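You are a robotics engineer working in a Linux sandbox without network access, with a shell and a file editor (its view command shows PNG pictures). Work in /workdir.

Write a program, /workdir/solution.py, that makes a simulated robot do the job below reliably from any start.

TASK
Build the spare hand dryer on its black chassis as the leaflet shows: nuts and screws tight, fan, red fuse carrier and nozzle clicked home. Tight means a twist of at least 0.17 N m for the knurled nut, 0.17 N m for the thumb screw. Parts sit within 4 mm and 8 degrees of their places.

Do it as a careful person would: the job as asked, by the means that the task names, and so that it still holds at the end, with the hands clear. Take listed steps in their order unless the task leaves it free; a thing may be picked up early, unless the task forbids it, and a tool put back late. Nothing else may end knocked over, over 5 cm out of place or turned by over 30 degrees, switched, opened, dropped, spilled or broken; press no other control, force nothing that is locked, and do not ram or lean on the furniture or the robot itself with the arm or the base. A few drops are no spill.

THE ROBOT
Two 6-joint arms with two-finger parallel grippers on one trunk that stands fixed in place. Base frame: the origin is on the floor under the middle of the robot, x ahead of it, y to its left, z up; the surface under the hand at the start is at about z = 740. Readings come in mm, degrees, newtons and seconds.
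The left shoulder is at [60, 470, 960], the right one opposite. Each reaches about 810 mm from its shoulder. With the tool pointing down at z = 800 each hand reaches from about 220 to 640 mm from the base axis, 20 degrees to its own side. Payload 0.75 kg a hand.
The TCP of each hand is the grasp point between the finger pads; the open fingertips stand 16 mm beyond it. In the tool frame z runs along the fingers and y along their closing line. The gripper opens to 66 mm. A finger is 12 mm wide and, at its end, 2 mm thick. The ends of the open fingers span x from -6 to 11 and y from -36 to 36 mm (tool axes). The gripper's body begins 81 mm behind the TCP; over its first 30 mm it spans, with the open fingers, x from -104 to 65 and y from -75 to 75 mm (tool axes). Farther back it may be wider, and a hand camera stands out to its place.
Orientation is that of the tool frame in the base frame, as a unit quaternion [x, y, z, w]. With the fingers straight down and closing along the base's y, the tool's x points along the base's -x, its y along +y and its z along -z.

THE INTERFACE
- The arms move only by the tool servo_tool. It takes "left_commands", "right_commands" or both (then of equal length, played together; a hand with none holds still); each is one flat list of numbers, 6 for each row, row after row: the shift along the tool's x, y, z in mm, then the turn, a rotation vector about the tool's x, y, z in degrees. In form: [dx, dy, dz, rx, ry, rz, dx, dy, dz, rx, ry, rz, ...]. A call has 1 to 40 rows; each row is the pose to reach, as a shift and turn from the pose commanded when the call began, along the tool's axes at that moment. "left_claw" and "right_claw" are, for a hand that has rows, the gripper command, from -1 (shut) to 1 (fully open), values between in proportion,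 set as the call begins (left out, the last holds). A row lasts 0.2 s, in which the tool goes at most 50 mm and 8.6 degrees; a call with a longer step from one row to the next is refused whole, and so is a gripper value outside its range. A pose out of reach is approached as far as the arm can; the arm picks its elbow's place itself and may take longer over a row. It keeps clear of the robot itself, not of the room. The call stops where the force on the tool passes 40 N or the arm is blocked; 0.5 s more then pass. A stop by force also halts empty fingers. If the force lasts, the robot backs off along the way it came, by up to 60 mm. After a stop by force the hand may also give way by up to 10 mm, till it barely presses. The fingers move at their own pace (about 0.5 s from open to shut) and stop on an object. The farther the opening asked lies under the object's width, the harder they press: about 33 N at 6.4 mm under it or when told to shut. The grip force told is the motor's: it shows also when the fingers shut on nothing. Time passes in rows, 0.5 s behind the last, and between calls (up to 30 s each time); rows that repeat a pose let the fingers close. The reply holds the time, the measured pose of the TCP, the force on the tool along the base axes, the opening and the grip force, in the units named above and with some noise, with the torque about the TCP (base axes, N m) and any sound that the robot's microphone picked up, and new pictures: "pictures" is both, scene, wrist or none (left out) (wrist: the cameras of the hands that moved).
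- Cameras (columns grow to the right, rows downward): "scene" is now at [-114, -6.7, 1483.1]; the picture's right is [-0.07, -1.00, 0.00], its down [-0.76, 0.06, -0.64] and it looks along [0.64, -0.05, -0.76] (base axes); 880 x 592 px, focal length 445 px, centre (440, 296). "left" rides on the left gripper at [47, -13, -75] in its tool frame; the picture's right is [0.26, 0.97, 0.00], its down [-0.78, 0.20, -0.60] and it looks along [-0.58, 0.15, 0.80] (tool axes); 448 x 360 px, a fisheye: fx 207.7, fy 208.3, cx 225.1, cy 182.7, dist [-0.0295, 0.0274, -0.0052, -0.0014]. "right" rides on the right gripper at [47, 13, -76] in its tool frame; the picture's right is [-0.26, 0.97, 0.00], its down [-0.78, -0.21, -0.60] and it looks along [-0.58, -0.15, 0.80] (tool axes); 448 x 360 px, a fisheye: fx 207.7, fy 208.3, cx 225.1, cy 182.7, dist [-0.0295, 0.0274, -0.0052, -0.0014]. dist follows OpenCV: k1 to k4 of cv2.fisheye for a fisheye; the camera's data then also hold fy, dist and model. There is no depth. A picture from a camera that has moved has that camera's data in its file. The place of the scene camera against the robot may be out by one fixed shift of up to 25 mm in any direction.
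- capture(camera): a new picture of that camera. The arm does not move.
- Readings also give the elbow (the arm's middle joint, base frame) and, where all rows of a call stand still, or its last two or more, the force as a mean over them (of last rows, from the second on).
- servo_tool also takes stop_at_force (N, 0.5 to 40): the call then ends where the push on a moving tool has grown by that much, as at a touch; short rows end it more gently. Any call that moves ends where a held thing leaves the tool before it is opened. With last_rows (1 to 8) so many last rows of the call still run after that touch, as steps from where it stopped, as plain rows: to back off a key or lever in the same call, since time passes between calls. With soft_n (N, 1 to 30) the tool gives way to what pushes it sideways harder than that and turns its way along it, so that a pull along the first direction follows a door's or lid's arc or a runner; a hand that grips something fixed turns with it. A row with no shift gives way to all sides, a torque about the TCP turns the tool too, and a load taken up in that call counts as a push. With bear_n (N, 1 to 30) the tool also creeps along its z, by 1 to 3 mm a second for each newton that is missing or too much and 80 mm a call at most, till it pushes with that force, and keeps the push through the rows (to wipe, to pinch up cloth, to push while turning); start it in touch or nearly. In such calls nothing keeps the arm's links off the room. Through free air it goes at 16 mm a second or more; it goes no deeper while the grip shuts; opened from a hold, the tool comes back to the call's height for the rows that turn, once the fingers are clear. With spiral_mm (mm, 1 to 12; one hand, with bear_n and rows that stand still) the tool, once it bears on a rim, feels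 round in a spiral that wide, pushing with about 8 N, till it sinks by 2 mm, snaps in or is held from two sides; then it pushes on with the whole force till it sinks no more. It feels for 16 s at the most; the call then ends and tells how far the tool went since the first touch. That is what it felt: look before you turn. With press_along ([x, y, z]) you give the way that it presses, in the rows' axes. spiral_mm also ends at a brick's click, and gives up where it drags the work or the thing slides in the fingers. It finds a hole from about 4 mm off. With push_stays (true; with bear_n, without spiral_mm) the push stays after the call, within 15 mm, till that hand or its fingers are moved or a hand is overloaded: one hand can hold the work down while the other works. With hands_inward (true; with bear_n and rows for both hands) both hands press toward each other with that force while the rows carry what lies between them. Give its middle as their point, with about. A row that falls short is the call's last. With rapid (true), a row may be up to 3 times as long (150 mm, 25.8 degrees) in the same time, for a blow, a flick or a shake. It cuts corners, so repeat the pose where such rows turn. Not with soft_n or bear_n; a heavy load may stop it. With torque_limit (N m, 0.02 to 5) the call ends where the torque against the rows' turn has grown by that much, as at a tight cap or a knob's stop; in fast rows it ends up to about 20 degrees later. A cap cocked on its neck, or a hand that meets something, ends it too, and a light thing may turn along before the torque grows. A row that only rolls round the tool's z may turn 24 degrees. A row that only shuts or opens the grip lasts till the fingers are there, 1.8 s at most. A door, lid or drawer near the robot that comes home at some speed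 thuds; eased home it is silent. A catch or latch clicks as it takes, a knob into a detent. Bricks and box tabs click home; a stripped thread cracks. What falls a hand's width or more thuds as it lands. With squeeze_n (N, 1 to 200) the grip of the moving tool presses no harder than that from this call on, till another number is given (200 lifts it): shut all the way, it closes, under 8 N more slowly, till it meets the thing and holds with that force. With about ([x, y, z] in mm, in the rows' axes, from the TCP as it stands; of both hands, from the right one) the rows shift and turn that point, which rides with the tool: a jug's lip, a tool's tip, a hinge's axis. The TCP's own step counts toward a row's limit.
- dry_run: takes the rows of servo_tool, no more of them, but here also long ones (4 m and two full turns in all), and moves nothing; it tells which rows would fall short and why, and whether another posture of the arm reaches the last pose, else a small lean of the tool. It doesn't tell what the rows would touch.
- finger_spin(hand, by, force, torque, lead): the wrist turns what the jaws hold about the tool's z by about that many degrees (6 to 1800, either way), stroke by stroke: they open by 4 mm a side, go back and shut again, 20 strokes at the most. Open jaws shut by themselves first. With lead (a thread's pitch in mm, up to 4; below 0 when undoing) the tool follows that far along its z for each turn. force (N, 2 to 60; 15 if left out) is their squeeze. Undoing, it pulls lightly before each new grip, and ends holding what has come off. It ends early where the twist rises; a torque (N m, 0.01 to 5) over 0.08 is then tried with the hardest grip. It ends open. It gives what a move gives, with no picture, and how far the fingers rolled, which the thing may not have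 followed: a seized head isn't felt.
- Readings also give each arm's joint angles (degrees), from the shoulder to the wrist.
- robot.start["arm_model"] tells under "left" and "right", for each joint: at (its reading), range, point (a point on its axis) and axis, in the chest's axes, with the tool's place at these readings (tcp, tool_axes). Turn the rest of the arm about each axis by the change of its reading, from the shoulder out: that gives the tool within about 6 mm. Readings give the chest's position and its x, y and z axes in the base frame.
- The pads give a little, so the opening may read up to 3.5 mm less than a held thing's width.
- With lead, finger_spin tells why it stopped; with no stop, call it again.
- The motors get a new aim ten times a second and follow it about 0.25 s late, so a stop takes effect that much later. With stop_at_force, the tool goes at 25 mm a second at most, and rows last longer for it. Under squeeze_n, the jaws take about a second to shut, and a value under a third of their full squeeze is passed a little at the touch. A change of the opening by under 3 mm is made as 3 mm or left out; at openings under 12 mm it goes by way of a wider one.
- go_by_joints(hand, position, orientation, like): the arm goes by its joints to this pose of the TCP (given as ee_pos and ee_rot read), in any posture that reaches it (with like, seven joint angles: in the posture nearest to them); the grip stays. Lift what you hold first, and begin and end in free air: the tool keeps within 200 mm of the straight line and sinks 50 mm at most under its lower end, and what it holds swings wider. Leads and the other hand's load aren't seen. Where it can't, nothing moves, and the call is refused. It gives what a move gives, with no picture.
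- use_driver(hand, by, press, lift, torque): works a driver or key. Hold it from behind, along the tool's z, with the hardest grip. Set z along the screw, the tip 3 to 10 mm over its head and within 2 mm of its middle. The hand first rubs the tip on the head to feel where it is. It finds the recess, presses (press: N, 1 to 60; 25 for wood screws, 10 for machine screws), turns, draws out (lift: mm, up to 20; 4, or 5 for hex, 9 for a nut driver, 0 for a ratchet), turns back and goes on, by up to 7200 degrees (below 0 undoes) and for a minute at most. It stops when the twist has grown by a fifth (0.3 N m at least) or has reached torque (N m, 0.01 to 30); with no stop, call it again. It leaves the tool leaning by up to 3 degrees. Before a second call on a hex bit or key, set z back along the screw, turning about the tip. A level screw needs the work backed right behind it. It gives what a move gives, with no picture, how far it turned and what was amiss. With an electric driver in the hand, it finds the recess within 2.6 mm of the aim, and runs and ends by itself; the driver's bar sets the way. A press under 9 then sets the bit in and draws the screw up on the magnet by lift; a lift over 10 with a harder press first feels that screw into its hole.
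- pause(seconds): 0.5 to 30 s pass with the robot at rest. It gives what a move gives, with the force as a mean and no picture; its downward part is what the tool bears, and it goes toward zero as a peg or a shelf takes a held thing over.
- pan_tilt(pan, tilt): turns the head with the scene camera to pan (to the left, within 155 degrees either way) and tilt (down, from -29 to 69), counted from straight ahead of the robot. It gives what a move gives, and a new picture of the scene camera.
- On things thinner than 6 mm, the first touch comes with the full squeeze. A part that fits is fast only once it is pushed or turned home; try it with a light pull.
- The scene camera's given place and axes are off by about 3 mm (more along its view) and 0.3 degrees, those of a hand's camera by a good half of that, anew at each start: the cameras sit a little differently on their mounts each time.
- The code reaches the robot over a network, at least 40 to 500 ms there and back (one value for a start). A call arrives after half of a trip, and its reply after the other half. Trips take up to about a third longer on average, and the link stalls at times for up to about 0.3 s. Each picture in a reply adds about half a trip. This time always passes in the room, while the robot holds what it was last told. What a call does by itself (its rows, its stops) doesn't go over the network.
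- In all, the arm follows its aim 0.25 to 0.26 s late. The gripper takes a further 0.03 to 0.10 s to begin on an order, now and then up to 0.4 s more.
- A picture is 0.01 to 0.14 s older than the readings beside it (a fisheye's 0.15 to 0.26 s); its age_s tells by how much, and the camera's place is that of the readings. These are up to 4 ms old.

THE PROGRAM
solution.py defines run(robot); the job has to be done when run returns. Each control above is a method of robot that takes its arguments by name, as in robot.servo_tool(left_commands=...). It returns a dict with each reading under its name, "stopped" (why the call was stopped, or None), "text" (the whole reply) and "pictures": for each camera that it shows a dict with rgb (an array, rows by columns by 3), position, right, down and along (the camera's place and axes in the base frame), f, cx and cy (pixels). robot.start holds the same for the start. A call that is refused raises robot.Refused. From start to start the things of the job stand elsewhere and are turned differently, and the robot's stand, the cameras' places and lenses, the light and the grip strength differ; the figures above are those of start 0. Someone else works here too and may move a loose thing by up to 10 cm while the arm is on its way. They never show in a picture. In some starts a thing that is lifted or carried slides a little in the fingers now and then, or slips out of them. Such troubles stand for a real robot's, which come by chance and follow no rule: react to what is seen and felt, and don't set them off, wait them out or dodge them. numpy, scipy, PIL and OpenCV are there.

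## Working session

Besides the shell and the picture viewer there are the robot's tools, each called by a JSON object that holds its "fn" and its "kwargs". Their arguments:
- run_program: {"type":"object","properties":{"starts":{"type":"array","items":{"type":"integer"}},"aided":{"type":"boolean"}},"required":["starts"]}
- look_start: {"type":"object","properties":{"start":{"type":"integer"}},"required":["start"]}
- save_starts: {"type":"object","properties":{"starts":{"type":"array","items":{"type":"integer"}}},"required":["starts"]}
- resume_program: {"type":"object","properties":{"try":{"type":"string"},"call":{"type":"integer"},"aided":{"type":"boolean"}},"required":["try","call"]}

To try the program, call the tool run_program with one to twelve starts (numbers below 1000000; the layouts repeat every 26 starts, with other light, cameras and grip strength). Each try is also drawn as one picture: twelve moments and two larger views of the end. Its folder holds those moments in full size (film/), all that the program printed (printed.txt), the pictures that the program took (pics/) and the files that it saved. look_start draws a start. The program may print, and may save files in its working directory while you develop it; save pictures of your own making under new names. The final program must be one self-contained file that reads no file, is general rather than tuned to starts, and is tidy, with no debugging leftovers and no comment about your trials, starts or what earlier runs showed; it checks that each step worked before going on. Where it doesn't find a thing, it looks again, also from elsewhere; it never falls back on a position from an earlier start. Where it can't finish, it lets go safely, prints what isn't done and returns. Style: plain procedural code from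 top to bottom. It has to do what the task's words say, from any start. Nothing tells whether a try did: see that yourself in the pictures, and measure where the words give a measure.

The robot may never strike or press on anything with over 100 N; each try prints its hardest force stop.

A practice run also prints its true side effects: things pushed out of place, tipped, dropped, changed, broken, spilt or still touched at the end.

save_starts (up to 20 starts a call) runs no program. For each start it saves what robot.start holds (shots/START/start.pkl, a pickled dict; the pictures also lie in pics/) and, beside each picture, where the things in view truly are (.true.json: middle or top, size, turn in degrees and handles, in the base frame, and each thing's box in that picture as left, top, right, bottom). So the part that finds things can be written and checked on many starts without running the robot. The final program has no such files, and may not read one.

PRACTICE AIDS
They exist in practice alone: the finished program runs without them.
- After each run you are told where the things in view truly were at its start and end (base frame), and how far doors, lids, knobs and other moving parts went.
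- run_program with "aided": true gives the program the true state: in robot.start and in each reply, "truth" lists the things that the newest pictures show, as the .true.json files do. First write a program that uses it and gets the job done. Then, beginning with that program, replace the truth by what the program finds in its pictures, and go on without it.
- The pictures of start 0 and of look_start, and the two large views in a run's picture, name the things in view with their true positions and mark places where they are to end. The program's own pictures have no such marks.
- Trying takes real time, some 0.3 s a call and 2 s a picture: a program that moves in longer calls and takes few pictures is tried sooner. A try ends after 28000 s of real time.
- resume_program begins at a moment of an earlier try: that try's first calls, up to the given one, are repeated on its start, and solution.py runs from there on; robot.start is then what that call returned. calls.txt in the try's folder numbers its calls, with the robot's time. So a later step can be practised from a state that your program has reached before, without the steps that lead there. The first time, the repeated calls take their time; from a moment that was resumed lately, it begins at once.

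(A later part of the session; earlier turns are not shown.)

```bash
cd /workdir; wc -l src/*.py; ls runs | tail -20; cat src/10_geometry.py src/50_arms.py
```

```text
   79 src/10_geometry.py
  106 src/20_shapes.py
   87 src/30_models.py
  218 src/40_vision.py
  201 src/50_arms.py
   67 src/55_kinds.py
  126 src/60_room.py
  176 src/70_looking.py
  211 src/75_finding.py
  110 src/80_planning.py
  206 src/85_handling.py
   93 src/86_room.py
  151 src/87_fastening.py
  137 src/90_steps.py
 1968 total
041_start118
041_start119
041_start121
041_start122
041_start124
042_start133
042_start134
042_start142
042_start144
042_start149
042_start150
042_start154
042_start158
042_start164
042_start166
042_start188
042_start193
043_start133
044_start166
045_start166
"""Builds the spare hand dryer on its chassis.

All places are in the world frame: the middle of the chassis on top of the grey board, x away
from the robot, y to its left, z up. Lengths are in mm, angles in degrees, poses 4 x 4 matrices.
"""
import cv2
import numpy as np
from scipy.spatial import ConvexHull
from scipy.spatial.transform import Rotation

EYE = np.eye(4)
inv = np.linalg.inv
norm = np.linalg.norm


# ---------------------------------------------------------------- geometry

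def turn(axis, degrees):
    """Rotation about 'x', 'y' or 'z'; an array of angles gives an array of poses."""
    i, j = {'x': (1, 2), 'y': (2, 0), 'z': (0, 1)}[axis]
    pose = np.zeros(np.shape(degrees) + (4, 4)) + EYE
    pose[..., i, i] = pose[..., j, j] = np.cos(np.radians(degrees))
    pose[..., j, i] = np.sin(np.radians(degrees))
    pose[..., i, j] = -pose[..., j, i]
    return pose


def shift(x=0.0, y=0.0, z=0.0):
    offset = np.stack(np.broadcast_arrays(x, y, z), -1)
    pose = np.zeros(offset.shape[:-1] + (4, 4)) + EYE
    pose[..., :3, 3] = offset
    return pose


def twist(vector):
    """The pose made of a shift and a rotation vector."""
    pose = shift(*vector[:3])
    pose[:3, :3] = Rotation.from_rotvec(vector[3:], degrees=True).as_matrix()
    return pose


def untwist(pose):
    spin = Rotation.from_matrix(pose[..., :3, :3]).as_rotvec(degrees=True)
    return np.concatenate([pose[..., :3, 3], spin], -1)


def nudge(pose, vector):
    """The pose shifted along, and turned on its spot about, the world's axes."""
    return shift(*pose[:3, 3]) @ twist(vector) @ shift(*-pose[:3, 3]) @ pose


def gap(pose, goal):
    """The nudge that takes a pose to the goal."""
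    return np.r_[goal[:3, 3] - pose[:3, 3], untwist(goal @ inv(pose))[3:]]


def apply(pose, points):
    return np.asarray(points) @ np.swapaxes(pose[..., :3, :3], -1, -2) + pose[..., None, :3, 3]


def products(*factors):
    """Every product of one pose from each factor."""
    poses = EYE[None]
    for factor in factors:
        poses = (poses[:, None] @ np.reshape(factor, (-1, 4, 4))).reshape(-1, 4, 4)
    return poses


def grid(*ranges):
    return np.stack(np.meshgrid(*ranges, indexing='ij'), -1).reshape(-1, len(ranges))


def unit(vectors):
    return vectors / (norm(vectors, axis=-1, keepdims=True) + 1e-9)


def angle_between(a, b):
    return np.degrees(np.arccos(np.clip((unit(np.asarray(a, float)) * unit(np.asarray(b, float))).sum(-1), -1, 1)))


# ---------------------------------------------------------------- the arms

# Joints here: waist, shoulder and elbow (both positive downward), forearm roll, wrist bend, tool roll.
UPPER_ARM, FOREARM, HAND_LENGTH = 305.9, 300.0, 199.7
JOINT_ZERO = np.array([0, 78.77, 11.22, 0, 0, 0])
JOINT_LOW = np.array([-120, -150, 16, -160, 9, -170])
JOINT_HIGH = np.array([120, -10, 160, 160, 120, 170])
# About how far a joint rests beyond its command, and how far either way of that its friction can hold it.
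SAG = np.array([0, 1.0, 0.8, 0, 0, 0])
SAG_RANGE = np.array([0.6, 1.4, 1.1, 0.6, 0.6, 0.8])
PLAY = np.array([0.3, 0.82, 0.2, 0.1, 0.1, 0.2])
# The robot's own body, from a shoulder: the front and the top of its platform, and the radius of the arm's base.
PLATFORM_FRONT, PLATFORM_TOP, BASE_RADIUS = 115, -125, 105
HAND_OUTLINE = np.vstack([surface_points(corners, 60)[::2] for corners in HAND_BODY + fingers(66, [FINGER_TIP])])
WIDEST = 66.0
PAD = np.array([4.0, 0.0, 12.0])

STATE = dict(robot=None, reading=None, origin=EYE, scene=None, clicked=False)
ARMS = {}
PARTS = []


class Trouble(Exception):
    """A step did not go as it should."""


def call(control, **arguments):
    try:
        reply = getattr(STATE['robot'], control)(**arguments)
    except STATE['robot'].Refused as refusal:
        raise Trouble('the robot refused: %s' % refusal)
    if 'left_ee_pos' in reply:
        STATE['reading'] = reply
    if any(sound in str(reply.get('heard')) for sound in ('snap', 'click')):
        STATE['clicked'] = True
    return reply


def reading(arm, name):
    return np.array(STATE['reading'][arm['name'] + '_' + name], float)


def from_shoulder(q):
    q0, q1, q2, q3, q4, q5 = np.moveaxis(q, -1, 0)
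    return (turn('z', q0) @ turn('y', q1) @ shift(UPPER_ARM) @ turn('y', q2) @ shift(FOREARM)
            @ turn('x', q3) @ turn('y', q4) @ turn('x', q5) @ shift(HAND_LENGTH) @ turn('y', 90))


def forward(arm, q):
    """The tool's pose in the base frame as the robot itself reckons it."""
    return shift(*arm['shoulder']) @ from_shoulder(q)


def shoulder_and_elbow(out, up):
    bend = np.arccos(np.clip((out ** 2 + up ** 2 - UPPER_ARM ** 2 - FOREARM ** 2) / (2 * UPPER_ARM * FOREARM), -1, 1))
    rise = np.arctan2(up, out) + np.arctan2(FOREARM * np.sin(bend), UPPER_ARM + FOREARM * np.cos(bend))
    return np.degrees(-rise), np.degrees(bend)


def backward(arm, poses):
    x, y, z = np.moveaxis(poses[..., :3, 3] - HAND_LENGTH * poses[..., :3, 2] - arm['shoulder'], -1, 0)
    waist = np.degrees(np.arctan2(y, x))
    shoulder, elbow = shoulder_and_elbow(np.hypot(x, y), z)
    wrist = turn('y', -shoulder - elbow) @ turn('z', -waist) @ poses @ turn('y', -90)
    return np.stack([waist, shoulder, elbow, np.degrees(np.arctan2(wrist[..., 1, 0], -wrist[..., 2, 0])),
                     np.degrees(np.arccos(np.clip(wrist[..., 0, 0], -1, 1))),
                     np.degrees(np.arctan2(wrist[..., 0, 1], wrist[..., 0, 2]))], -1)


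def jacobian(arm, q):
    """The tool's nudge for a degree of each joint."""
    pose = forward(arm, q)
    return np.array([gap(pose, moved) for moved in forward(arm, q + 0.01 * np.eye(6))]).T * 100


def joints(arm):
    """The measured joints, with the finer reading of the tool's place worked in."""
    q = (reading(arm, 'joint angles')[[0, 1, 3, 4, 5, 6]] - JOINT_ZERO) * arm['signs']
    return q + np.linalg.pinv(jacobian(arm, q)[:3]) @ (reading(arm, 'ee_pos') - forward(arm, q)[:3, 3])


def footing(arm, tuning):
    return shift(*-STATE['origin'][:3, 3]) @ shift(*arm['shoulder']) @ twist(tuning[6:12]) @ shift(*-arm['shoulder'])


def tool_pose(arm, q=None, tuning=None):
    """Where the tool truly is in the world. The tuning holds the errors of the joints' zeros,
    of the arm's footing and of the camera's mount."""
    tuning = arm['tuning'] if tuning is None else tuning
    return footing(arm, tuning) @ forward(arm, (joints(arm) if q is None else q) + tuning[:6])


def solve(arm, poses):
    return backward(arm, inv(footing(arm, arm['tuning'])) @ poses) - arm['tuning'][:6]


def body_room(q):
    """By how much the hand clears the robot's own body."""
    x, y, z = np.moveaxis(apply(from_shoulder(q), HAND_OUTLINE), -1, 0)
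    return np.minimum(np.maximum(x - PLATFORM_FRONT, z - PLATFORM_TOP), np.hypot(x, y) - BASE_RADIUS).min(-1)


def leeway(q):
    """About how many degrees the joints are from the end of a range or from the robot's body; negative out of reach."""
    return np.minimum(np.minimum(q - JOINT_LOW, JOINT_HIGH - q).min(-1), body_room(q) / 3 - 5)


def make_arm(name, start):
    side = 1 if name == 'left' else -1
    arm = dict(name=name, side=side, signs=np.array([-side, 1, 1, -side, 1, -side]), held=None, sightings=[], exact=False,
               shoulder=np.array(start['chest position']).round() + (60, 470 * side, 0), tuning=np.zeros(18),
               sag=SAG)
    arm['mount'] = inv(forward(arm, joints(arm))) @ camera_pose(start['pictures'][name])
    arm['command'] = joints(arm) - arm['sag']
    return arm


def send(arm, commands, opening=None, **options):
    """Plays joint commands, one a row, and keeps track of the last command."""
    if opening is not None:
        options[arm['name'] + '_claw'] = float(np.clip(2 * opening / WIDEST - 1, -1, 1))
    for first in range(0, len(commands), 40):
        batch = np.array(commands[first:first + 40])
        rows = untwist(inv(forward(arm, arm['command'])) @ forward(arm, batch))
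        reply = call('servo_tool', **{arm['name'] + '_commands': rows.ravel().tolist()}, **options)
        if reply['stopped'] or any('out of reach' in key for key in reply):
            arm.update(command=joints(arm) - arm['sag'], exact=False)
            raise Trouble('the %s arm was %s' % (arm['name'], reply['stopped'] or 'short of its goal'))
        arm['command'] = batch[-1]
    return reply


def stay(arm, rows=1, opening=None, **options):
    return send(arm, [arm['command']] * rows, opening, **options)


def paced(arm, path, pace):
    """Cuts a joint path into rows of at most pace mm or degrees, with a soft start and end."""
    steps = np.linspace(0, len(path) - 1, 8 * len(path))
    path = np.column_stack([np.interp(steps, np.arange(len(path)), column) for column in np.transpose(path)])
    poses = forward(arm, path)
    moves = untwist(inv(poses[:-1]) @ poses[1:])
    efforts = [norm(moves[:, :3], axis=1) / pace, norm(moves[:, 3:], axis=1) / min(pace, 7.5), abs(np.diff(path, axis=0)).max(1) / 12]
    effort = np.r_[0, np.cumsum(np.max(efforts, 0) + 1e-9)]
    count = int(effort[-1] + 3)
    speeds = np.minimum(np.minimum(np.arange(1, count + 1) / 2, np.arange(count, 0, -1) / 3), 1)
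    marks = np.cumsum(speeds) / speeds.sum() * effort[-1]
    return np.column_stack([np.interp(marks, effort, column) for column in path.T])


def glide(arm, legs, free=True, wait=0, **options):
    """Takes the joints along paths, each at its pace, after waiting so many rows. Each joint sags and sticks,
    so its command leads it by its play; in free air the sag is learnt anew from where the joint comes to rest."""
    start = joints(arm)
    lead = np.clip(arm['command'] + arm['sag'] - start, -PLAY, PLAY)
    commands, last = [arm['command']] * (1 + wait), start
    for path, pace in legs:
        if len(legs) > 1 and abs(path - last).max() < 0.05:
            continue
        for q in paced(arm, np.vstack([last, path]), pace):
            lead = np.clip(lead + (q - last) * 20, -PLAY, PLAY)
            commands += in_rows(arm, commands[-1], q + lead - arm['sag'])
            last = q
        commands.append(commands[-1])
    send(arm, commands[1:] or commands, **options)
    if free:
        end = joints(arm)
        driven = (abs(lead) > 0.99 * PLAY) & (abs(end - start) > 0.06)
        trust = np.clip(abs(end - start).max() / 8, 0.5, 1)
        sag = arm['sag'] + driven * trust * (end + lead - arm['command'] - arm['sag'])
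        arm['sag'] = np.clip(sag, SAG - SAG_RANGE, SAG + SAG_RANGE)


def in_rows(arm, command, following):
    """A step from one command to the next, in as many rows as it takes."""
    step = untwist(inv(forward(arm, command)) @ forward(arm, following))
    return list(np.linspace(command, following, int(max(norm(step[:3]) / 48, norm(step[3:]) / 8.4)) + 2)[1:])


def straight(arm, goal):
    """The joint path that takes the tool to the goal along a line."""
    start = tool_pose(arm)
    whole = gap(start, goal)
    count = int(norm(whole[:3]) / 8 + norm(whole[3:]) / 4) + 1
    return solve(arm, np.array([nudge(start, whole * (k + 1) / count) for k in range(count)]))


def move(arm, goal, pace=25.0, **options):
    path = straight(arm, goal)
    if leeway(path).min() < -4.5:
        raise Trouble('the arm does not reach')
    glide(arm, [(path, pace)], **options)


def settle(arm, goal, within):
    """Brings the pads to where they are in the goal pose."""
    for _ in range(4):
        if norm(gap(tool_pose(arm) @ shift(*PAD), goal @ shift(*PAD)) * (1, 1, 0.7, 0.6, 0.6, 0.6)) < within:
            break
        move(arm, goal)
```

```bash
cd /workdir; cat src/85_handling.py
```

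```text
# ---------------------------------------------------------------- seeing things again, close to the hand

def best_fit(form, seeds, views, spread, expected):
    """The best of the fits from several seeds, and how well it suits the views."""
    found = []
    for seed in seeds:
        pose, _, matched, length = fit(form, seed, views, spread, (6, 4, 3, 2, 2), expected)
        score = suits(form, pose, views)[0][0] + matched - 0.4 * length
        found.append((score, score / (length + 60), pose))
    return max(found, key=lambda entry: entry[0])[:0:-1]


def seen_again(view, part, pose, reach=6):
    """Where a view shows a part that should be at about this pose, and how well. Only large things
    tell their height in a single view."""
    form, view = part['kind']['form'], dict(view, blockers=blockers(part))
    spread = np.diag(np.square([reach / 2, reach / 2, 0.15, 0.3, 0.3, reach / 2]))
    if part['kind']['radius'] > 100:
        spread += spread_seen(view, pose)
    turned = [nudge(pose, np.r_[0, 0, 0, 0, 0, angle]) for angle in np.arange(-(reach // 6), reach // 6 + 1) * 2]
    return best_fit(form, [pose] + slide(form, turned, [view], reach, reach / 8)[:1], [view], spread, pose)


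def move_work(part, seen):
    """Slides the chassis, with all that is on it, so that this part of it is where it was seen."""
    motion = nudge(part['pose'], gap(part['pose'], seen) * (1, 1, 0, 0, 0, 1)) @ inv(part['pose'])
    for other in PARTS:
        if other['home']:
            other['pose'] = motion @ other['pose']


def sight(view, base):
    """Where the view shows this part of the work."""
    for reach in (6, 20):
        seen, _ = seen_again(view, base, base['pose'], reach)
        matched, length = fit(base['kind']['form'], seen, [dict(view, blockers=blockers(base))], JITTER, [2])[2:]
        print('   sight', base['kind']['name'], gap(base['pose'], seen), round(matched / length, 2), round(length))
        if matched > 0.35 * length:
            move_work(base, seen)
            return seen
    raise Trouble('the %s does not show' % base['kind']['name'])


def feel_load(arm, view, looseness):
    """Mends the hold by where the view shows the part between the fingers; by much only if it has clearly slid."""
    form, tool = arm['held']['kind']['form'], view['tool']
    pads, pose = tool @ shift(*PAD), tool @ arm['hold']
    carry = lever(pads[:3, 3] - pose[:3, 3]) @ np.kron(np.eye(2), tool[:3, :3])
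    firm, loose = [carry @ np.diag(np.square(spread)) @ carry.T
                   for spread in (looseness * np.array([1, 0.3, 0.5, 1, 3, 1.5]), [5, 0.4, 4, 2, 12, 5])]
    slips = products(shift(*grid([-5, 0, 5], [0], [-4, 0, 4]).T), turn('y', [-14, 0, 14]))
    slips = np.vstack([slips, turn('z', [-12, -6, 6, 12])])
    seen, quality = best_fit(form, [pose], [view], firm, pose)
    slid, slid_quality = best_fit(form, pads @ slips @ inv(pads) @ pose, [view], loose, pose)
    print('   hold', untwist(inv(pads) @ seen @ inv(pose) @ pads), round(quality, 2), opening_of(arm), untwist(inv(pads) @ slid @ inv(pose) @ pads).round(1), round(slid_quality, 2))
    if slid_quality > max(1.25 * quality + 0.2, 0.3):
        seen = slid
    arm['hold'], arm['held']['pose'] = inv(tool) @ seen, seen


# ---------------------------------------------------------------- taking and putting down

def opening_of(arm):
    return float(reading(arm, 'opening'))


def load_pose(arm):
    return tool_pose(arm) @ arm['hold']


def has_hold(arm, width):
    return -6 < opening_of(arm) - width < 4


def check_grip(arm):
    if not has_hold(arm, arm['width']):
        raise Trouble('the %s is not in the fingers' % arm['held']['kind']['name'])


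def way_out(tool, distance):
    """The shift upward, square to the closing line, by which the fingers leave or meet a part."""
    return shift(*distance * unit((0, 0, 1) - tool[2, 1] * tool[:3, 1]))


def pick(arm, part, grip, pose):
    """Takes the part, which should be at this pose, with this grip; another time, a different one is preferred."""
    kind = part['kind']
    part['flaws'][grip] += 10
    grip, width = kind['grips'][grip], kind['widths'][grip]
    tool = pose @ grip
    above = max(28, apply(pose, kind['form']['corners'])[:, 2].max() - apply(tool, PAD)[0, 2] + 16)
    use(arm)
    travel(arm, solve(arm, way_out(tool, above) @ tool), opening=opening_for(width))
    seen, quality = seen_again(snap(arm), part, pose)
    print('   seen', gap(pose, seen), round(quality, 2))
    if quality < 0.3:
        raise Trouble('the %s is not where it was' % kind['name'])
    tool = seen @ grip
    settle(arm, way_out(tool, above - 8) @ tool, 2.0)
    move(arm, way_out(tool, 2) @ tool, 10)
    settle(arm, tool, 1.2)
    print('   at', gap(tool @ shift(*PAD), tool_pose(arm) @ shift(*PAD)))
    stay(arm, opening=0)
    hold = inv(tool_pose(arm)) @ seen
    arm.update(held=part, width=width, taken=tool, hold=shift(y=-apply(hold @ grip, PAD)[0, 1]) @ hold)
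    check_grip(arm)
    move(arm, way_out(tool, 20) @ tool, 10)
    check_grip(arm)
    feel_load(arm, snap(arm), 1)


def let_go(arm):
    """Opens the fingers and takes them up off the part."""
    part, pose = arm['held'], load_pose(arm)
    move(arm, tool_pose(arm), free=False)
    part['pose'], arm['held'] = pose, None
    stay(arm, opening=opening_for(arm['width']))
    move(arm, shift(z=25) @ tool_pose(arm), 10)


def free_hands():
    """After trouble: puts what a hand holds back where it took it, or lets go of it if it has reached its seat."""
    for arm in ARMS.values():
        part = arm['held']
        if part is not None and has_hold(arm, arm['width']):
            if arm['taken'] is not None:
                travel(arm, solve(arm, shift(z=12) @ arm['taken']))
                move(arm, shift(z=1) @ arm['taken'], 5, free=False)
            let_go(arm)
        elif part is not None:
            x, y, _ = middle_of(part['kind'], load_pose(arm))
            part['pose'], arm['held'] = shift(x, y), None
        elif opening_of(arm) > 5 and reading(arm, 'grip_force') > 2:
            stay(arm, opening=opening_of(arm) + 10)


def carry_over(arm, goal, height):
    """Carries the load to so far above a goal, and looks at it there."""
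    tool = shift(z=height) @ goal @ inv(arm['hold'])
    if leeway(solve(arm, tool)) < -4.5:
        raise Trouble('the arm does not reach with the %s held so' % arm['held']['kind']['name'])
    travel(arm, solve(arm, tool))
    check_grip(arm)
    view = snap(arm)
    feel_load(arm, view, 0.4)
    return view


def lower(arm, goal, overdrive=2.0):
    """Lowers the load to a goal on which it is to rest. Returns how far above it that ends."""
    for height in (3, -overdrive):
        if gap(goal, load_pose(arm))[2] > height + 2:
            move(arm, shift(z=height) @ goal @ inv(arm['hold']), 5, free=False)
    print('   lowered', gap(goal, load_pose(arm)), reading(arm, 'wrist_force'))
    return gap(goal, load_pose(arm))[2]


def set_down(arm, goal):
    carry_over(arm, goal, 12)
    settle(arm, shift(z=5) @ goal @ inv(arm['hold']), 2.0)
    lower(arm, goal, 1.5)
    part = arm['held']
    let_go(arm)
    part['pose'] = nudge(goal, gap(goal, part['pose']) * (1, 1, 0, 0, 0, 1))


def outward(arm, point):
    return unit((point + STATE['origin'][:3, 3] - arm['shoulder']) * (1, 1, 0))


def take_thread(arm):
    """Gives a screw a little turn, and tries by a light pull whether its thread has caught."""
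    tool, axis = tool_pose(arm), load_pose(arm)[:3, 3]
    tools = products(shift(*axis), turn('z', [-6, -12, -18]), shift(*-axis), tool)
    arm['taken'], taken = None, arm['taken']
    glide(arm, [(solve(arm, shift(z=-3) @ tools), 6)], free=False)
    low = load_pose(arm)[2, 3]
    move(arm, shift(z=4.5) @ tools[-1], 4, free=False)
    print('   thread', round(low - axis[2], 1), round(load_pose(arm)[2, 3] - low, 1), reading(arm, 'wrist_force')[2])
    if load_pose(arm)[2, 3] - low < 2 and reading(arm, 'wrist_force')[2] < -5:
        arm['held']['home'] = True
    else:
        arm['taken'] = taken
    return arm['held']['home']


def land(arm, goal, mouth, offsets):
    """Lands the load lightly on the mouth of its seat, so far above the goal, once for each offset
    from the middle, till it sinks in."""
    out = outward(arm, goal[:3, 3])
    aim = np.r_[-1.2 * out, 0, 0, 0]
    for x, y in offsets:
        tool = nudge(goal, aim + (x, y, 0, 0, 0, 0)) @ inv(arm['hold'])
        below = max(mouth + 2 - gap(goal, load_pose(arm))[2], 0)
        up = solve(arm, np.array([shift(z=below) @ tool_pose(arm), shift(z=mouth + 5) @ tool]))
        down = solve(arm, shift(z=np.linspace(mouth + 5, mouth - 6, 4)) @ tool)
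        glide(arm, [(up, 6), (down, 4)], free=False)
        check_grip(arm)
        miss = gap(goal, load_pose(arm))
        print('   land', miss - (0, 0, mouth, 0, 0, 0), reading(arm, 'wrist_force')[2])
        if miss[2] < mouth - 2 and (arm['held']['kind']['form'] is not SCREW or take_thread(arm)):
            return True
        aim += 0.4 * (np.r_[0.7 * out + (x, y, 0), 0, 0, 0] - miss) * (1, 1, 0, 0, 0, 1)
    return False
```

```bash
cd /workdir; cat src/86_room.py src/87_fastening.py src/90_steps.py
```

```text
# ---------------------------------------------------------------- making room for the hands

SHOVES = [0, 20, -20, 30, -30, 40, -40]


def slide_work(distance):
    chassis = named('chassis')[0]
    move_work(chassis, chassis['pose'] @ shift(y=distance))


def best_shove(distance):
    """The cost, the arm, and the tool's first and last pose for sliding the chassis so far to its left,
    with both open fingertips on its side."""
    pose, side = named('chassis')[0]['pose'], np.sign(distance)
    tools = products(shift(np.array([0, -15, 15]), -99 * side, 7), turn('z', [90, -90]), turn('y', np.arange(145, 216, 5)), shift(*-PAD))
    before = [tool_costs(arm, pose @ tools, WIDEST, (relief(3), relief(9))) for arm in ARMS.values()]
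    slide_work(distance)
    after = [tool_costs(arm, pose @ shift(y=distance) @ tools, WIDEST, (relief(3), relief(9))) for arm in ARMS.values()]
    slide_work(-distance)
    costs = np.maximum(before, after) + abs(apply(tools, PAD)[:, 0, 0])
    for part in PARTS:
        if not part['home'] and part['pose'] is not None:
            points = apply(inv(pose @ shift(y=distance)) @ part['pose'], part['kind']['points'])
            costs += NEVER * (abs(points[:, :2]) < (104, 91)).all(1).any()
    arm, tool = np.unravel_index(costs.argmin(), costs.shape)
    return costs.min(), list(ARMS.values())[arm], pose @ tools[tool], pose @ shift(y=distance + 5 * side) @ tools[tool]


def shove(distance):
    cost, arm, first, last = best_shove(distance)
    if cost >= NEVER:
        raise Trouble('no hand can slide the chassis')
    use(arm)
    travel(arm, solve(arm, shift(z=20) @ first), opening=WIDEST)
    settle(arm, shift(z=12) @ first, 2.0)
    move(arm, first, 6)
    move(arm, last, 4, free=False)
    slide_work(distance)
    move(arm, nudge(last, 8 * unit(gap(last, first))), 6, free=False)
    for _ in range(2):
        sight(look(apply(work()['pose'], (0, 0, DECK))[0], 250, lift=25), work())


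def put_aside(part, shunned):
    cost, arm, grip, start, end, _ = plan(part, shunned=shunned)
    print('  aside', part['kind']['name'], round(cost))
    if cost >= NEVER:
        raise Trouble('the %s cannot be put aside' % part['kind']['name'])
    pick(arm, part, grip, start)
    set_down(arm, end)


def in_the_way(others, is_blocked):
    """Those of the other parts that must go for a block to end; None if that is of no help."""
    poses, culprits = [other['pose'] for other in others], []
    for other in others:
        other['pose'] = None
    hopeless = is_blocked()
    for other, pose in zip(others, poses):
        other['pose'] = pose
        if not hopeless and is_blocked():
            other['pose'] = None
            culprits.append(other)
    for other, pose in zip(others, poses):
        other['pose'] = pose
    return None if hopeless else culprits


def make_room(part, seat, is_blocked):
    """Puts aside what keeps the hands from a part or its seat, and slides the chassis if need be. Returns whether it could."""
    places = [part['pose'][:3, 3], seat[:3, 3]]
    others = [other for other in PARTS if not other['home'] and other is not part and len(other['flaws'])
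              and min(norm(other['pose'][:3, 3] - place) for place in places) < 220 + other['kind']['radius']]
    for distance in SHOVES:
        def stays_blocked():
            if distance and best_shove(distance)[0] >= NEVER:
                return True
            slide_work(distance)
            blocked = is_blocked()
            slide_work(-distance)
            return blocked

        culprits = in_the_way(others, stays_blocked) if abs(named('chassis')[0]['pose'][1, 3] + distance) < 43 or not distance else None
        if culprits is not None:
            print('  room', distance, [other['kind']['name'] for other in culprits])
            for other in culprits:
                put_aside(other, places)
            if distance:
                shove(distance)
            return True
    return False


# ---------------------------------------------------------------- clicking parts home

STIFFNESS = np.array([48, 275, 240, 30, 180, 15])   # of the joints, N m a radian
TIP_CORNERS = np.array([(-1.0, 0, 15), (8.9, 0, 15)])


def best_pressing(point):
    """The arm and the tool pose that set a corner of the shut fingertips on a point, and that corner."""
    maps, best = (relief(3), relief(9)), (NEVER, None, None, None)
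    tools = products(ROUND, turn('y', np.arange(135, 226, 5)))
    corners = TIP_CORNERS[apply(tools, TIP_CORNERS)[..., 2].argmin(1)]
    tools = shift(*point) @ tools @ shift(*-corners.T)
    for arm in ARMS.values():
        costs = tool_costs(arm, shift(z=6) @ tools, 0, maps) + 0.5 * abs(solve(arm, tools)[:, 3])
        if costs.min() < best[0]:
            best = costs.min(), arm, tools[costs.argmin()], corners[costs.argmin()]
    if best[1] is None:
        raise Trouble('no hand can press there')
    return best[1:]


def lean_for(arm, point):
    """How far each joint's command must lead for a point of the tool to press straight down with a newton."""
    heights = apply(tool_pose(arm, joints(arm) + np.r_[np.zeros((1, 6)), 0.01 * np.eye(6)]), point)[:, 0, 2]
    return np.degrees(np.degrees(heights[0] - heights[1:]) / 10 / STIFFNESS)


def click(part, step):
    """Presses on the middle of a part, ever harder, till it clicks, and then once more."""
    arm, tool, corner = best_pressing(apply(part['pose'], (0, 0, step['top']))[0])
    use(arm)
    travel(arm, solve(arm, shift(z=22) @ tool), opening=40)
    seen, quality = seen_again(snap(arm), part, part['pose'])
    if quality < 0.3:
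        raise Trouble('the %s is not where it was' % step['name'])
    tool = shift(*gap(part['pose'], seen)[:2]) @ tool
    stay(arm, opening=0)
    settle(arm, shift(z=6) @ tool, 1.5)
    move(arm, shift(z=-3) @ tool, 4, free=False)
    command, lean = arm['command'], lean_for(arm, corner)
    for force in range(5, 35, 5):
        clicked = STATE['clicked']
        send(arm, command + np.linspace(force - 4, force, 4)[:, None] * lean)
        miss = gap(tool @ shift(*corner), tool_pose(arm) @ shift(*corner))
        print('   press', force, miss[:3], reading(arm, 'wrist_force'))
        if clicked or norm(miss[:2]) > 6 or miss[2] < -step['rest'] - 5:
            break
    send(arm, np.linspace(arm['command'], command, 7)[1:])
    move(arm, shift(z=25) @ tool_pose(arm), 10)
    if not STATE['clicked']:
        raise Trouble('the %s has not clicked' % step['name'])
    part['pose'] = seat_of(step)


# ---------------------------------------------------------------- tightening nuts and screws

STEP = 5
SPINS = turn('z', -np.arange(0, 720, STEP))
SHORT_STROKE = 8
PITCH = 1.0
FIRM_TWIST = 0.19


def best_stroke(part, step):
    """The best clockwise sweep round an upright part: the arm, its first grip in the part's frame, and the spins."""
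    maps, best = (relief(3, part), relief(7, part)), (-NEVER / 2, None, None, SPINS[:0])
    height, width = apply(part['kind']['grips'][0], PAD)[0, 2], part['kind']['widths'][0]
    for arm in ARMS.values():
        for pitch in range(-50, 51, 5):
            grips = SPINS @ shift(z=height) @ turn('y', 180 + pitch) @ shift(*-PAD)
            tools = shift(*seat_of(step)[:3, 3]) @ grips
            costs = tool_costs(arm, tools, width + 10, maps)
            costs[1:] += NEVER * (abs(np.diff(solve(arm, tools), axis=0)).max(1) > 3 * STEP)
            for count in range(5, 38):
                worth = 80 * np.log(count) - np.lib.stride_tricks.sliding_window_view(costs, count).max(1)
                if worth.max() > best[0]:
                    best = worth.max(), arm, grips[worth.argmax()], SPINS[:count]
    return best[1:]


def twist_felt(arm):
    """The anticlockwise torque on the hand about the upright through its pads, the joints' friction included."""
    return (reading(arm, 'ft_torque') - np.cross(tool_pose(arm)[:3, :3] @ PAD / 1000, reading(arm, 'wrist_force')))[2]


def stroke(arm, tools, friction, careful):
    """Grips and turns through the tool poses, in legs, till the twist rises or the fingers wander. Returns
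    how many of the poses were passed, the twist, and how far the pads are from their path."""
    ends = range(4, len(tools) + 3, 5) if careful else range(19, len(tools) + 16, 18)
    for first, end in zip([1, *ends], [*ends[:-1], len(tools)]):
        glide(arm, [(solve(arm, shift(z=-1) @ tools[first:end]), 20)], free=False, wait=2 * (first == 1), opening=0)
        torque = twist_felt(arm) - friction
        wander = gap(tools[end - 1] @ shift(*PAD), tool_pose(arm) @ shift(*PAD))[:3] * (1, 1, 0)
        if torque > 0.7 * FIRM_TWIST or norm(wander) > 3.5:
            break
    print('   stroke', end, round(torque, 2), round(friction, 2), wander[:2].round(1), opening_of(arm))
    return end, torque, wander


def on_thread(arm, part, step):
    """Looks from where the hand is at a nut or screw on its thread, and mends its pose."""
    view, base = snap(arm), named(step['base'])[0]
    seen_base = sight(view, base)
    expected = seen_base @ inv(base['pose']) @ part['pose']
    seen, _, matched, length = fit(part['kind']['form'], expected, [view], [0.7, 0.7, 2, 0.3, 0.3, 1])
    print('   proud', gap(seat_of(step), part['pose'])[:3], gap(expected, seen)[:3], round(matched / length, 2))
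    if matched < 0.2 * length:
        raise Trouble('the %s does not show on its thread' % step['name'])
    part['pose'] = shift(*(part['pose'][:3, 3] + 0.5 * gap(expected, seen)[:3]))


def tighten(part, step):
    """Turns a nut or screw down, stroke by stroke, till two fresh grips in a row meet a firm twist. The joints' own
    friction is felt on the way back, and the strokes' pivot is moved to where the pads wander least."""
    if len(best_stroke(part, step)[2]) < SHORT_STROKE:
        make_room(part, seat_of(step), lambda: len(best_stroke(part, step)[2]) < SHORT_STROKE)
    (arm, grip, spins), width = best_stroke(part, step), part['kind']['widths'][0]
    if arm is None:
        raise Trouble('no hand can turn the %s' % step['name'])
    print('   turning', arm['name'], len(spins), angle_between(grip[:3, 2], (0, 0, -1)).round())
    part['pose'] = shift(*part['pose'][:3, 3])
    use(arm)
    travel(arm, solve(arm, shift(z=20) @ part['pose'] @ grip), opening=width + 10)
    to_go, turns, look_at, firm = gap(seat_of(step), part['pose'])[2], 0, 0, 0
    frictions, torque, pivot = [0.2], 0, np.zeros(3)
    while firm < 2:
        if turns >= look_at:
            on_thread(arm, part, step)
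            look_at = turns + 0.35
        proud = gap(seat_of(step), part['pose'])[2]
        if turns * PITCH > to_go - max(proud, 0) + 4:
            part['home'] = proud < step['rest'] - 1
            raise Trouble('the %s does not go down its thread' % step['name'])
        tools = part['pose'] @ shift(*pivot) @ spins @ shift(*-pivot) @ grip
        settle(arm, tools[0], 1.8)
        careful = abs(torque) > 0.6 * FIRM_TWIST or min(proud, to_go - turns * PITCH) < 1.2
        passed, torque, wander = stroke(arm, tools, np.percentile(frictions[-12:], 65), careful)
        if not has_hold(arm, width):
            raise Trouble('the fingers missed the %s' % step['name'])
        firm = (firm + 1 if passed <= 6 else 0.5) if torque > FIRM_TWIST else 0
        glide(arm, [(solve(arm, tools[passed - 1::-1]), 20)], wait=6 if firm else 2, opening=width + 10)
        frictions.append(-twist_felt(arm))
        chord = (EYE - spins[passed - 1])[:3, :3]
        pivot = np.clip(pivot + 0.6 * wander @ chord / (chord[0] @ chord[0] + 0.3), -6, 6)
        turns += STEP * (passed - 1) / 360
        part['pose'] = shift(z=-STEP * (passed - 1) / 360 * PITCH) @ part['pose']
    move(arm, shift(z=25) @ tool_pose(arm), 10)
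    if proud > 2:
        raise Trouble('the %s is firm before it is down' % step['name'])


# ---------------------------------------------------------------- the leaflet's steps

def make_step(name, base, seat, mouth, rest=0.0, fasten=None, top=None):
    """The seat is the part's pose in its base's frame. Coming down, the part meets the mouth of the seat so far
    above that, and stays at rest till it is fastened. A click takes a press on its top."""
    return dict(name=name, base=base, seat=seat, mouth=mouth, rest=rest, fasten=fasten, top=top)


STEPS = [*[make_step('motor mount', 'chassis', shift(*stud, 16), 26) for stud in STUDS],
         make_step('motor', 'chassis', shift(46, 0, 28) @ turn('z', 90), 14),
         *[make_step('knurled nut', 'chassis', shift(*stud, 31.2), 10.3, 6.3, tighten) for stud in STUDS],
         make_step('fan wheel', 'chassis', shift(46, 0, 64), 13.5, 1.5, click, 15.7),
         make_step('air filter', 'chassis', shift(-28.2, -66, 4), 12),
         make_step('heater cassette', 'chassis', shift(-32.2, 0, 4) @ turn('z', 90), 12),
         make_step('fuse carrier', 'chassis', shift(-68.2, 60, 5) @ turn('z', 90), 11, 7, click, 27.8),
         make_step('capacitor', 'chassis', shift(-14.2, 62, 4), 12),
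         make_step('sensor board', 'chassis', shift(-76.2, 0, 4) @ turn('z', 90), 12),
         make_step('cover', 'chassis', shift(z=3), 13),
         *[make_step('thumb screw', 'cover', shift(*post, 82.7), 9, 5.6, tighten) for post in POSTS],
         make_step('nozzle', 'cover', shift(-36, 0, 92) @ turn('z', 90), 15, 5.5, click, 26)]
ATTEMPTS = 8
# Where to land a part, from the seat's middle: there first, then in widening rings.
LANDINGS = [[(0, 0)] * 4] + [radius * ROUND[first::4, :2, 0] for radius, first in [(0.8, 0), (0.8, 2), (1.7, 1), (2.5, 3)]]


def seat_of(step):
    return named(step['base'])[0]['pose'] @ step['seat']


def fetch(part, step):
    """Takes the part in a grip that suits its seat, over stages if need be. Returns the arm and
    the look-alike of the seat to bring it to."""
    for _ in range(6):
        cost, arm, grip, start, end, is_seat = plan(part, seat_of(step))
        if cost < NEVER:
            print('  plan', round(cost), arm['name'], is_seat, angle_between((end @ part['kind']['grips'][grip])[:3, 2], (0, 0, -1)).round())
            pick(arm, part, grip, start)
            if is_seat:
                return arm, inv(seat_of(step)) @ end
            set_down(arm, end)
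        elif not make_room(part, seat_of(step), lambda: plan(part, seat_of(step))[0] >= NEVER):
            break
    raise Trouble('no hand can bring the %s to its place' % step['name'])


def insert(part, step):
    """Brings a part to its seat and leaves it there."""
    arm, alike = fetch(part, step)
    base, STATE['clicked'] = named(step['base'])[0], False
    for offsets in LANDINGS:
        view = carry_over(arm, seat_of(step) @ alike, step['mouth'] + 10)
        goal = (base['pose'] if step['name'] == 'cover' else sight(view, base)) @ step['seat'] @ alike
        settle(arm, shift(z=step['mouth'] + 8) @ goal @ inv(arm['hold']), 2.0)
        if land(arm, goal, step['mouth'], offsets):
            arm['taken'] = None
            if not part['home']:
                lower(arm, shift(z=step['rest']) @ goal)
            let_go(arm)
            return
    raise Trouble('the %s does not go into its place' % step['name'])


def check_seat(part, step):
    """Looks from several sides how the part lies, and whether that is in its seat or resting over it."""
    kind, base, pose, views = part['kind'], named(step['base'])[0], part['pose'], []
    for count in range(4):
        view = look(middle_of(kind, seat_of(step)), 125 + 1.3 * kind['radius'], views, 0.15, 12 + kind['radius'] / 8, part)
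        if step['name'] != 'cover':
            seen = sight(view, base)
            view['pose'] = base['pose'] @ inv(seen) @ view['pose']
        views.append(dict(view, blockers=blockers(part)))
        if count:
            seeds = products(shift(z=np.linspace(0, step['mouth'], 5)), seat_of(step), turn('z', [0, -8, 8]))
            pose, quality = best_fit(kind['form'], [pose, *seeds], views, [2, 2, 6, 4, 4, 6], None)
            proud = gap(seat_of(step), pose)[2]
            off, angle = misfit(kind, pose, shift(z=np.clip(proud, 0, step['rest'])) @ seat_of(step))
            print('   seat', gap(seat_of(step), pose), round(quality, 2), round(off, 1), round(angle, 1))
            part['home'] = quality > 0.3 and off < 3 and angle < 5
            if part['home']:
                break
    if quality < SURE and not part['home']:
        raise Trouble('the %s does not show in its place' % step['name'])
    part['pose'] = pose


def persist(task, *arguments):
    """Does a task, and after any trouble tries again with the hands free and aside."""
    for attempt in range(ATTEMPTS):
        try:
            if attempt:
                free_hands()
                use(None)
            return task(*arguments)
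        except Trouble as trouble:
            print('Trouble: %s.' % trouble)
    raise Trouble('it does not work')


def install(step):
    """Carries out a step from how things stand."""
    watch(step['part'])
    if step['part'] is None:
        step['part'] = min((part for part in named(step['name']) if not part['home']), key=lambda part: plan(part, seat_of(step))[0])
    part = step['part']
    for _ in range(3):
        if not part['home']:
            insert(part, step)
        if not part['home']:
            check_seat(part, step)
    if not part['home']:
        raise Trouble('the %s does not sit in its place' % step['name'])
    if step['fasten']:
        step['fasten'](part, step)


def run(robot):
    steps = [dict(step, part=None) for step in STEPS]
    try:
        wake(robot)
        persist(find_chassis)
        for arm in ARMS.values():
            persist(calibrate, arm)
        persist(take_stock)
        while steps:
            persist(install, steps[0])
            print('Done: %s.' % steps.pop(0)['name'])
    except Trouble:
        print('Giving up. Not done: %s.' % ', '.join(step['name'] for step in steps))
    for _ in range(3):
        try:
            free_hands()
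            use(None)
            return
        except Trouble as trouble:
            print('Trouble: %s.' % trouble)
```

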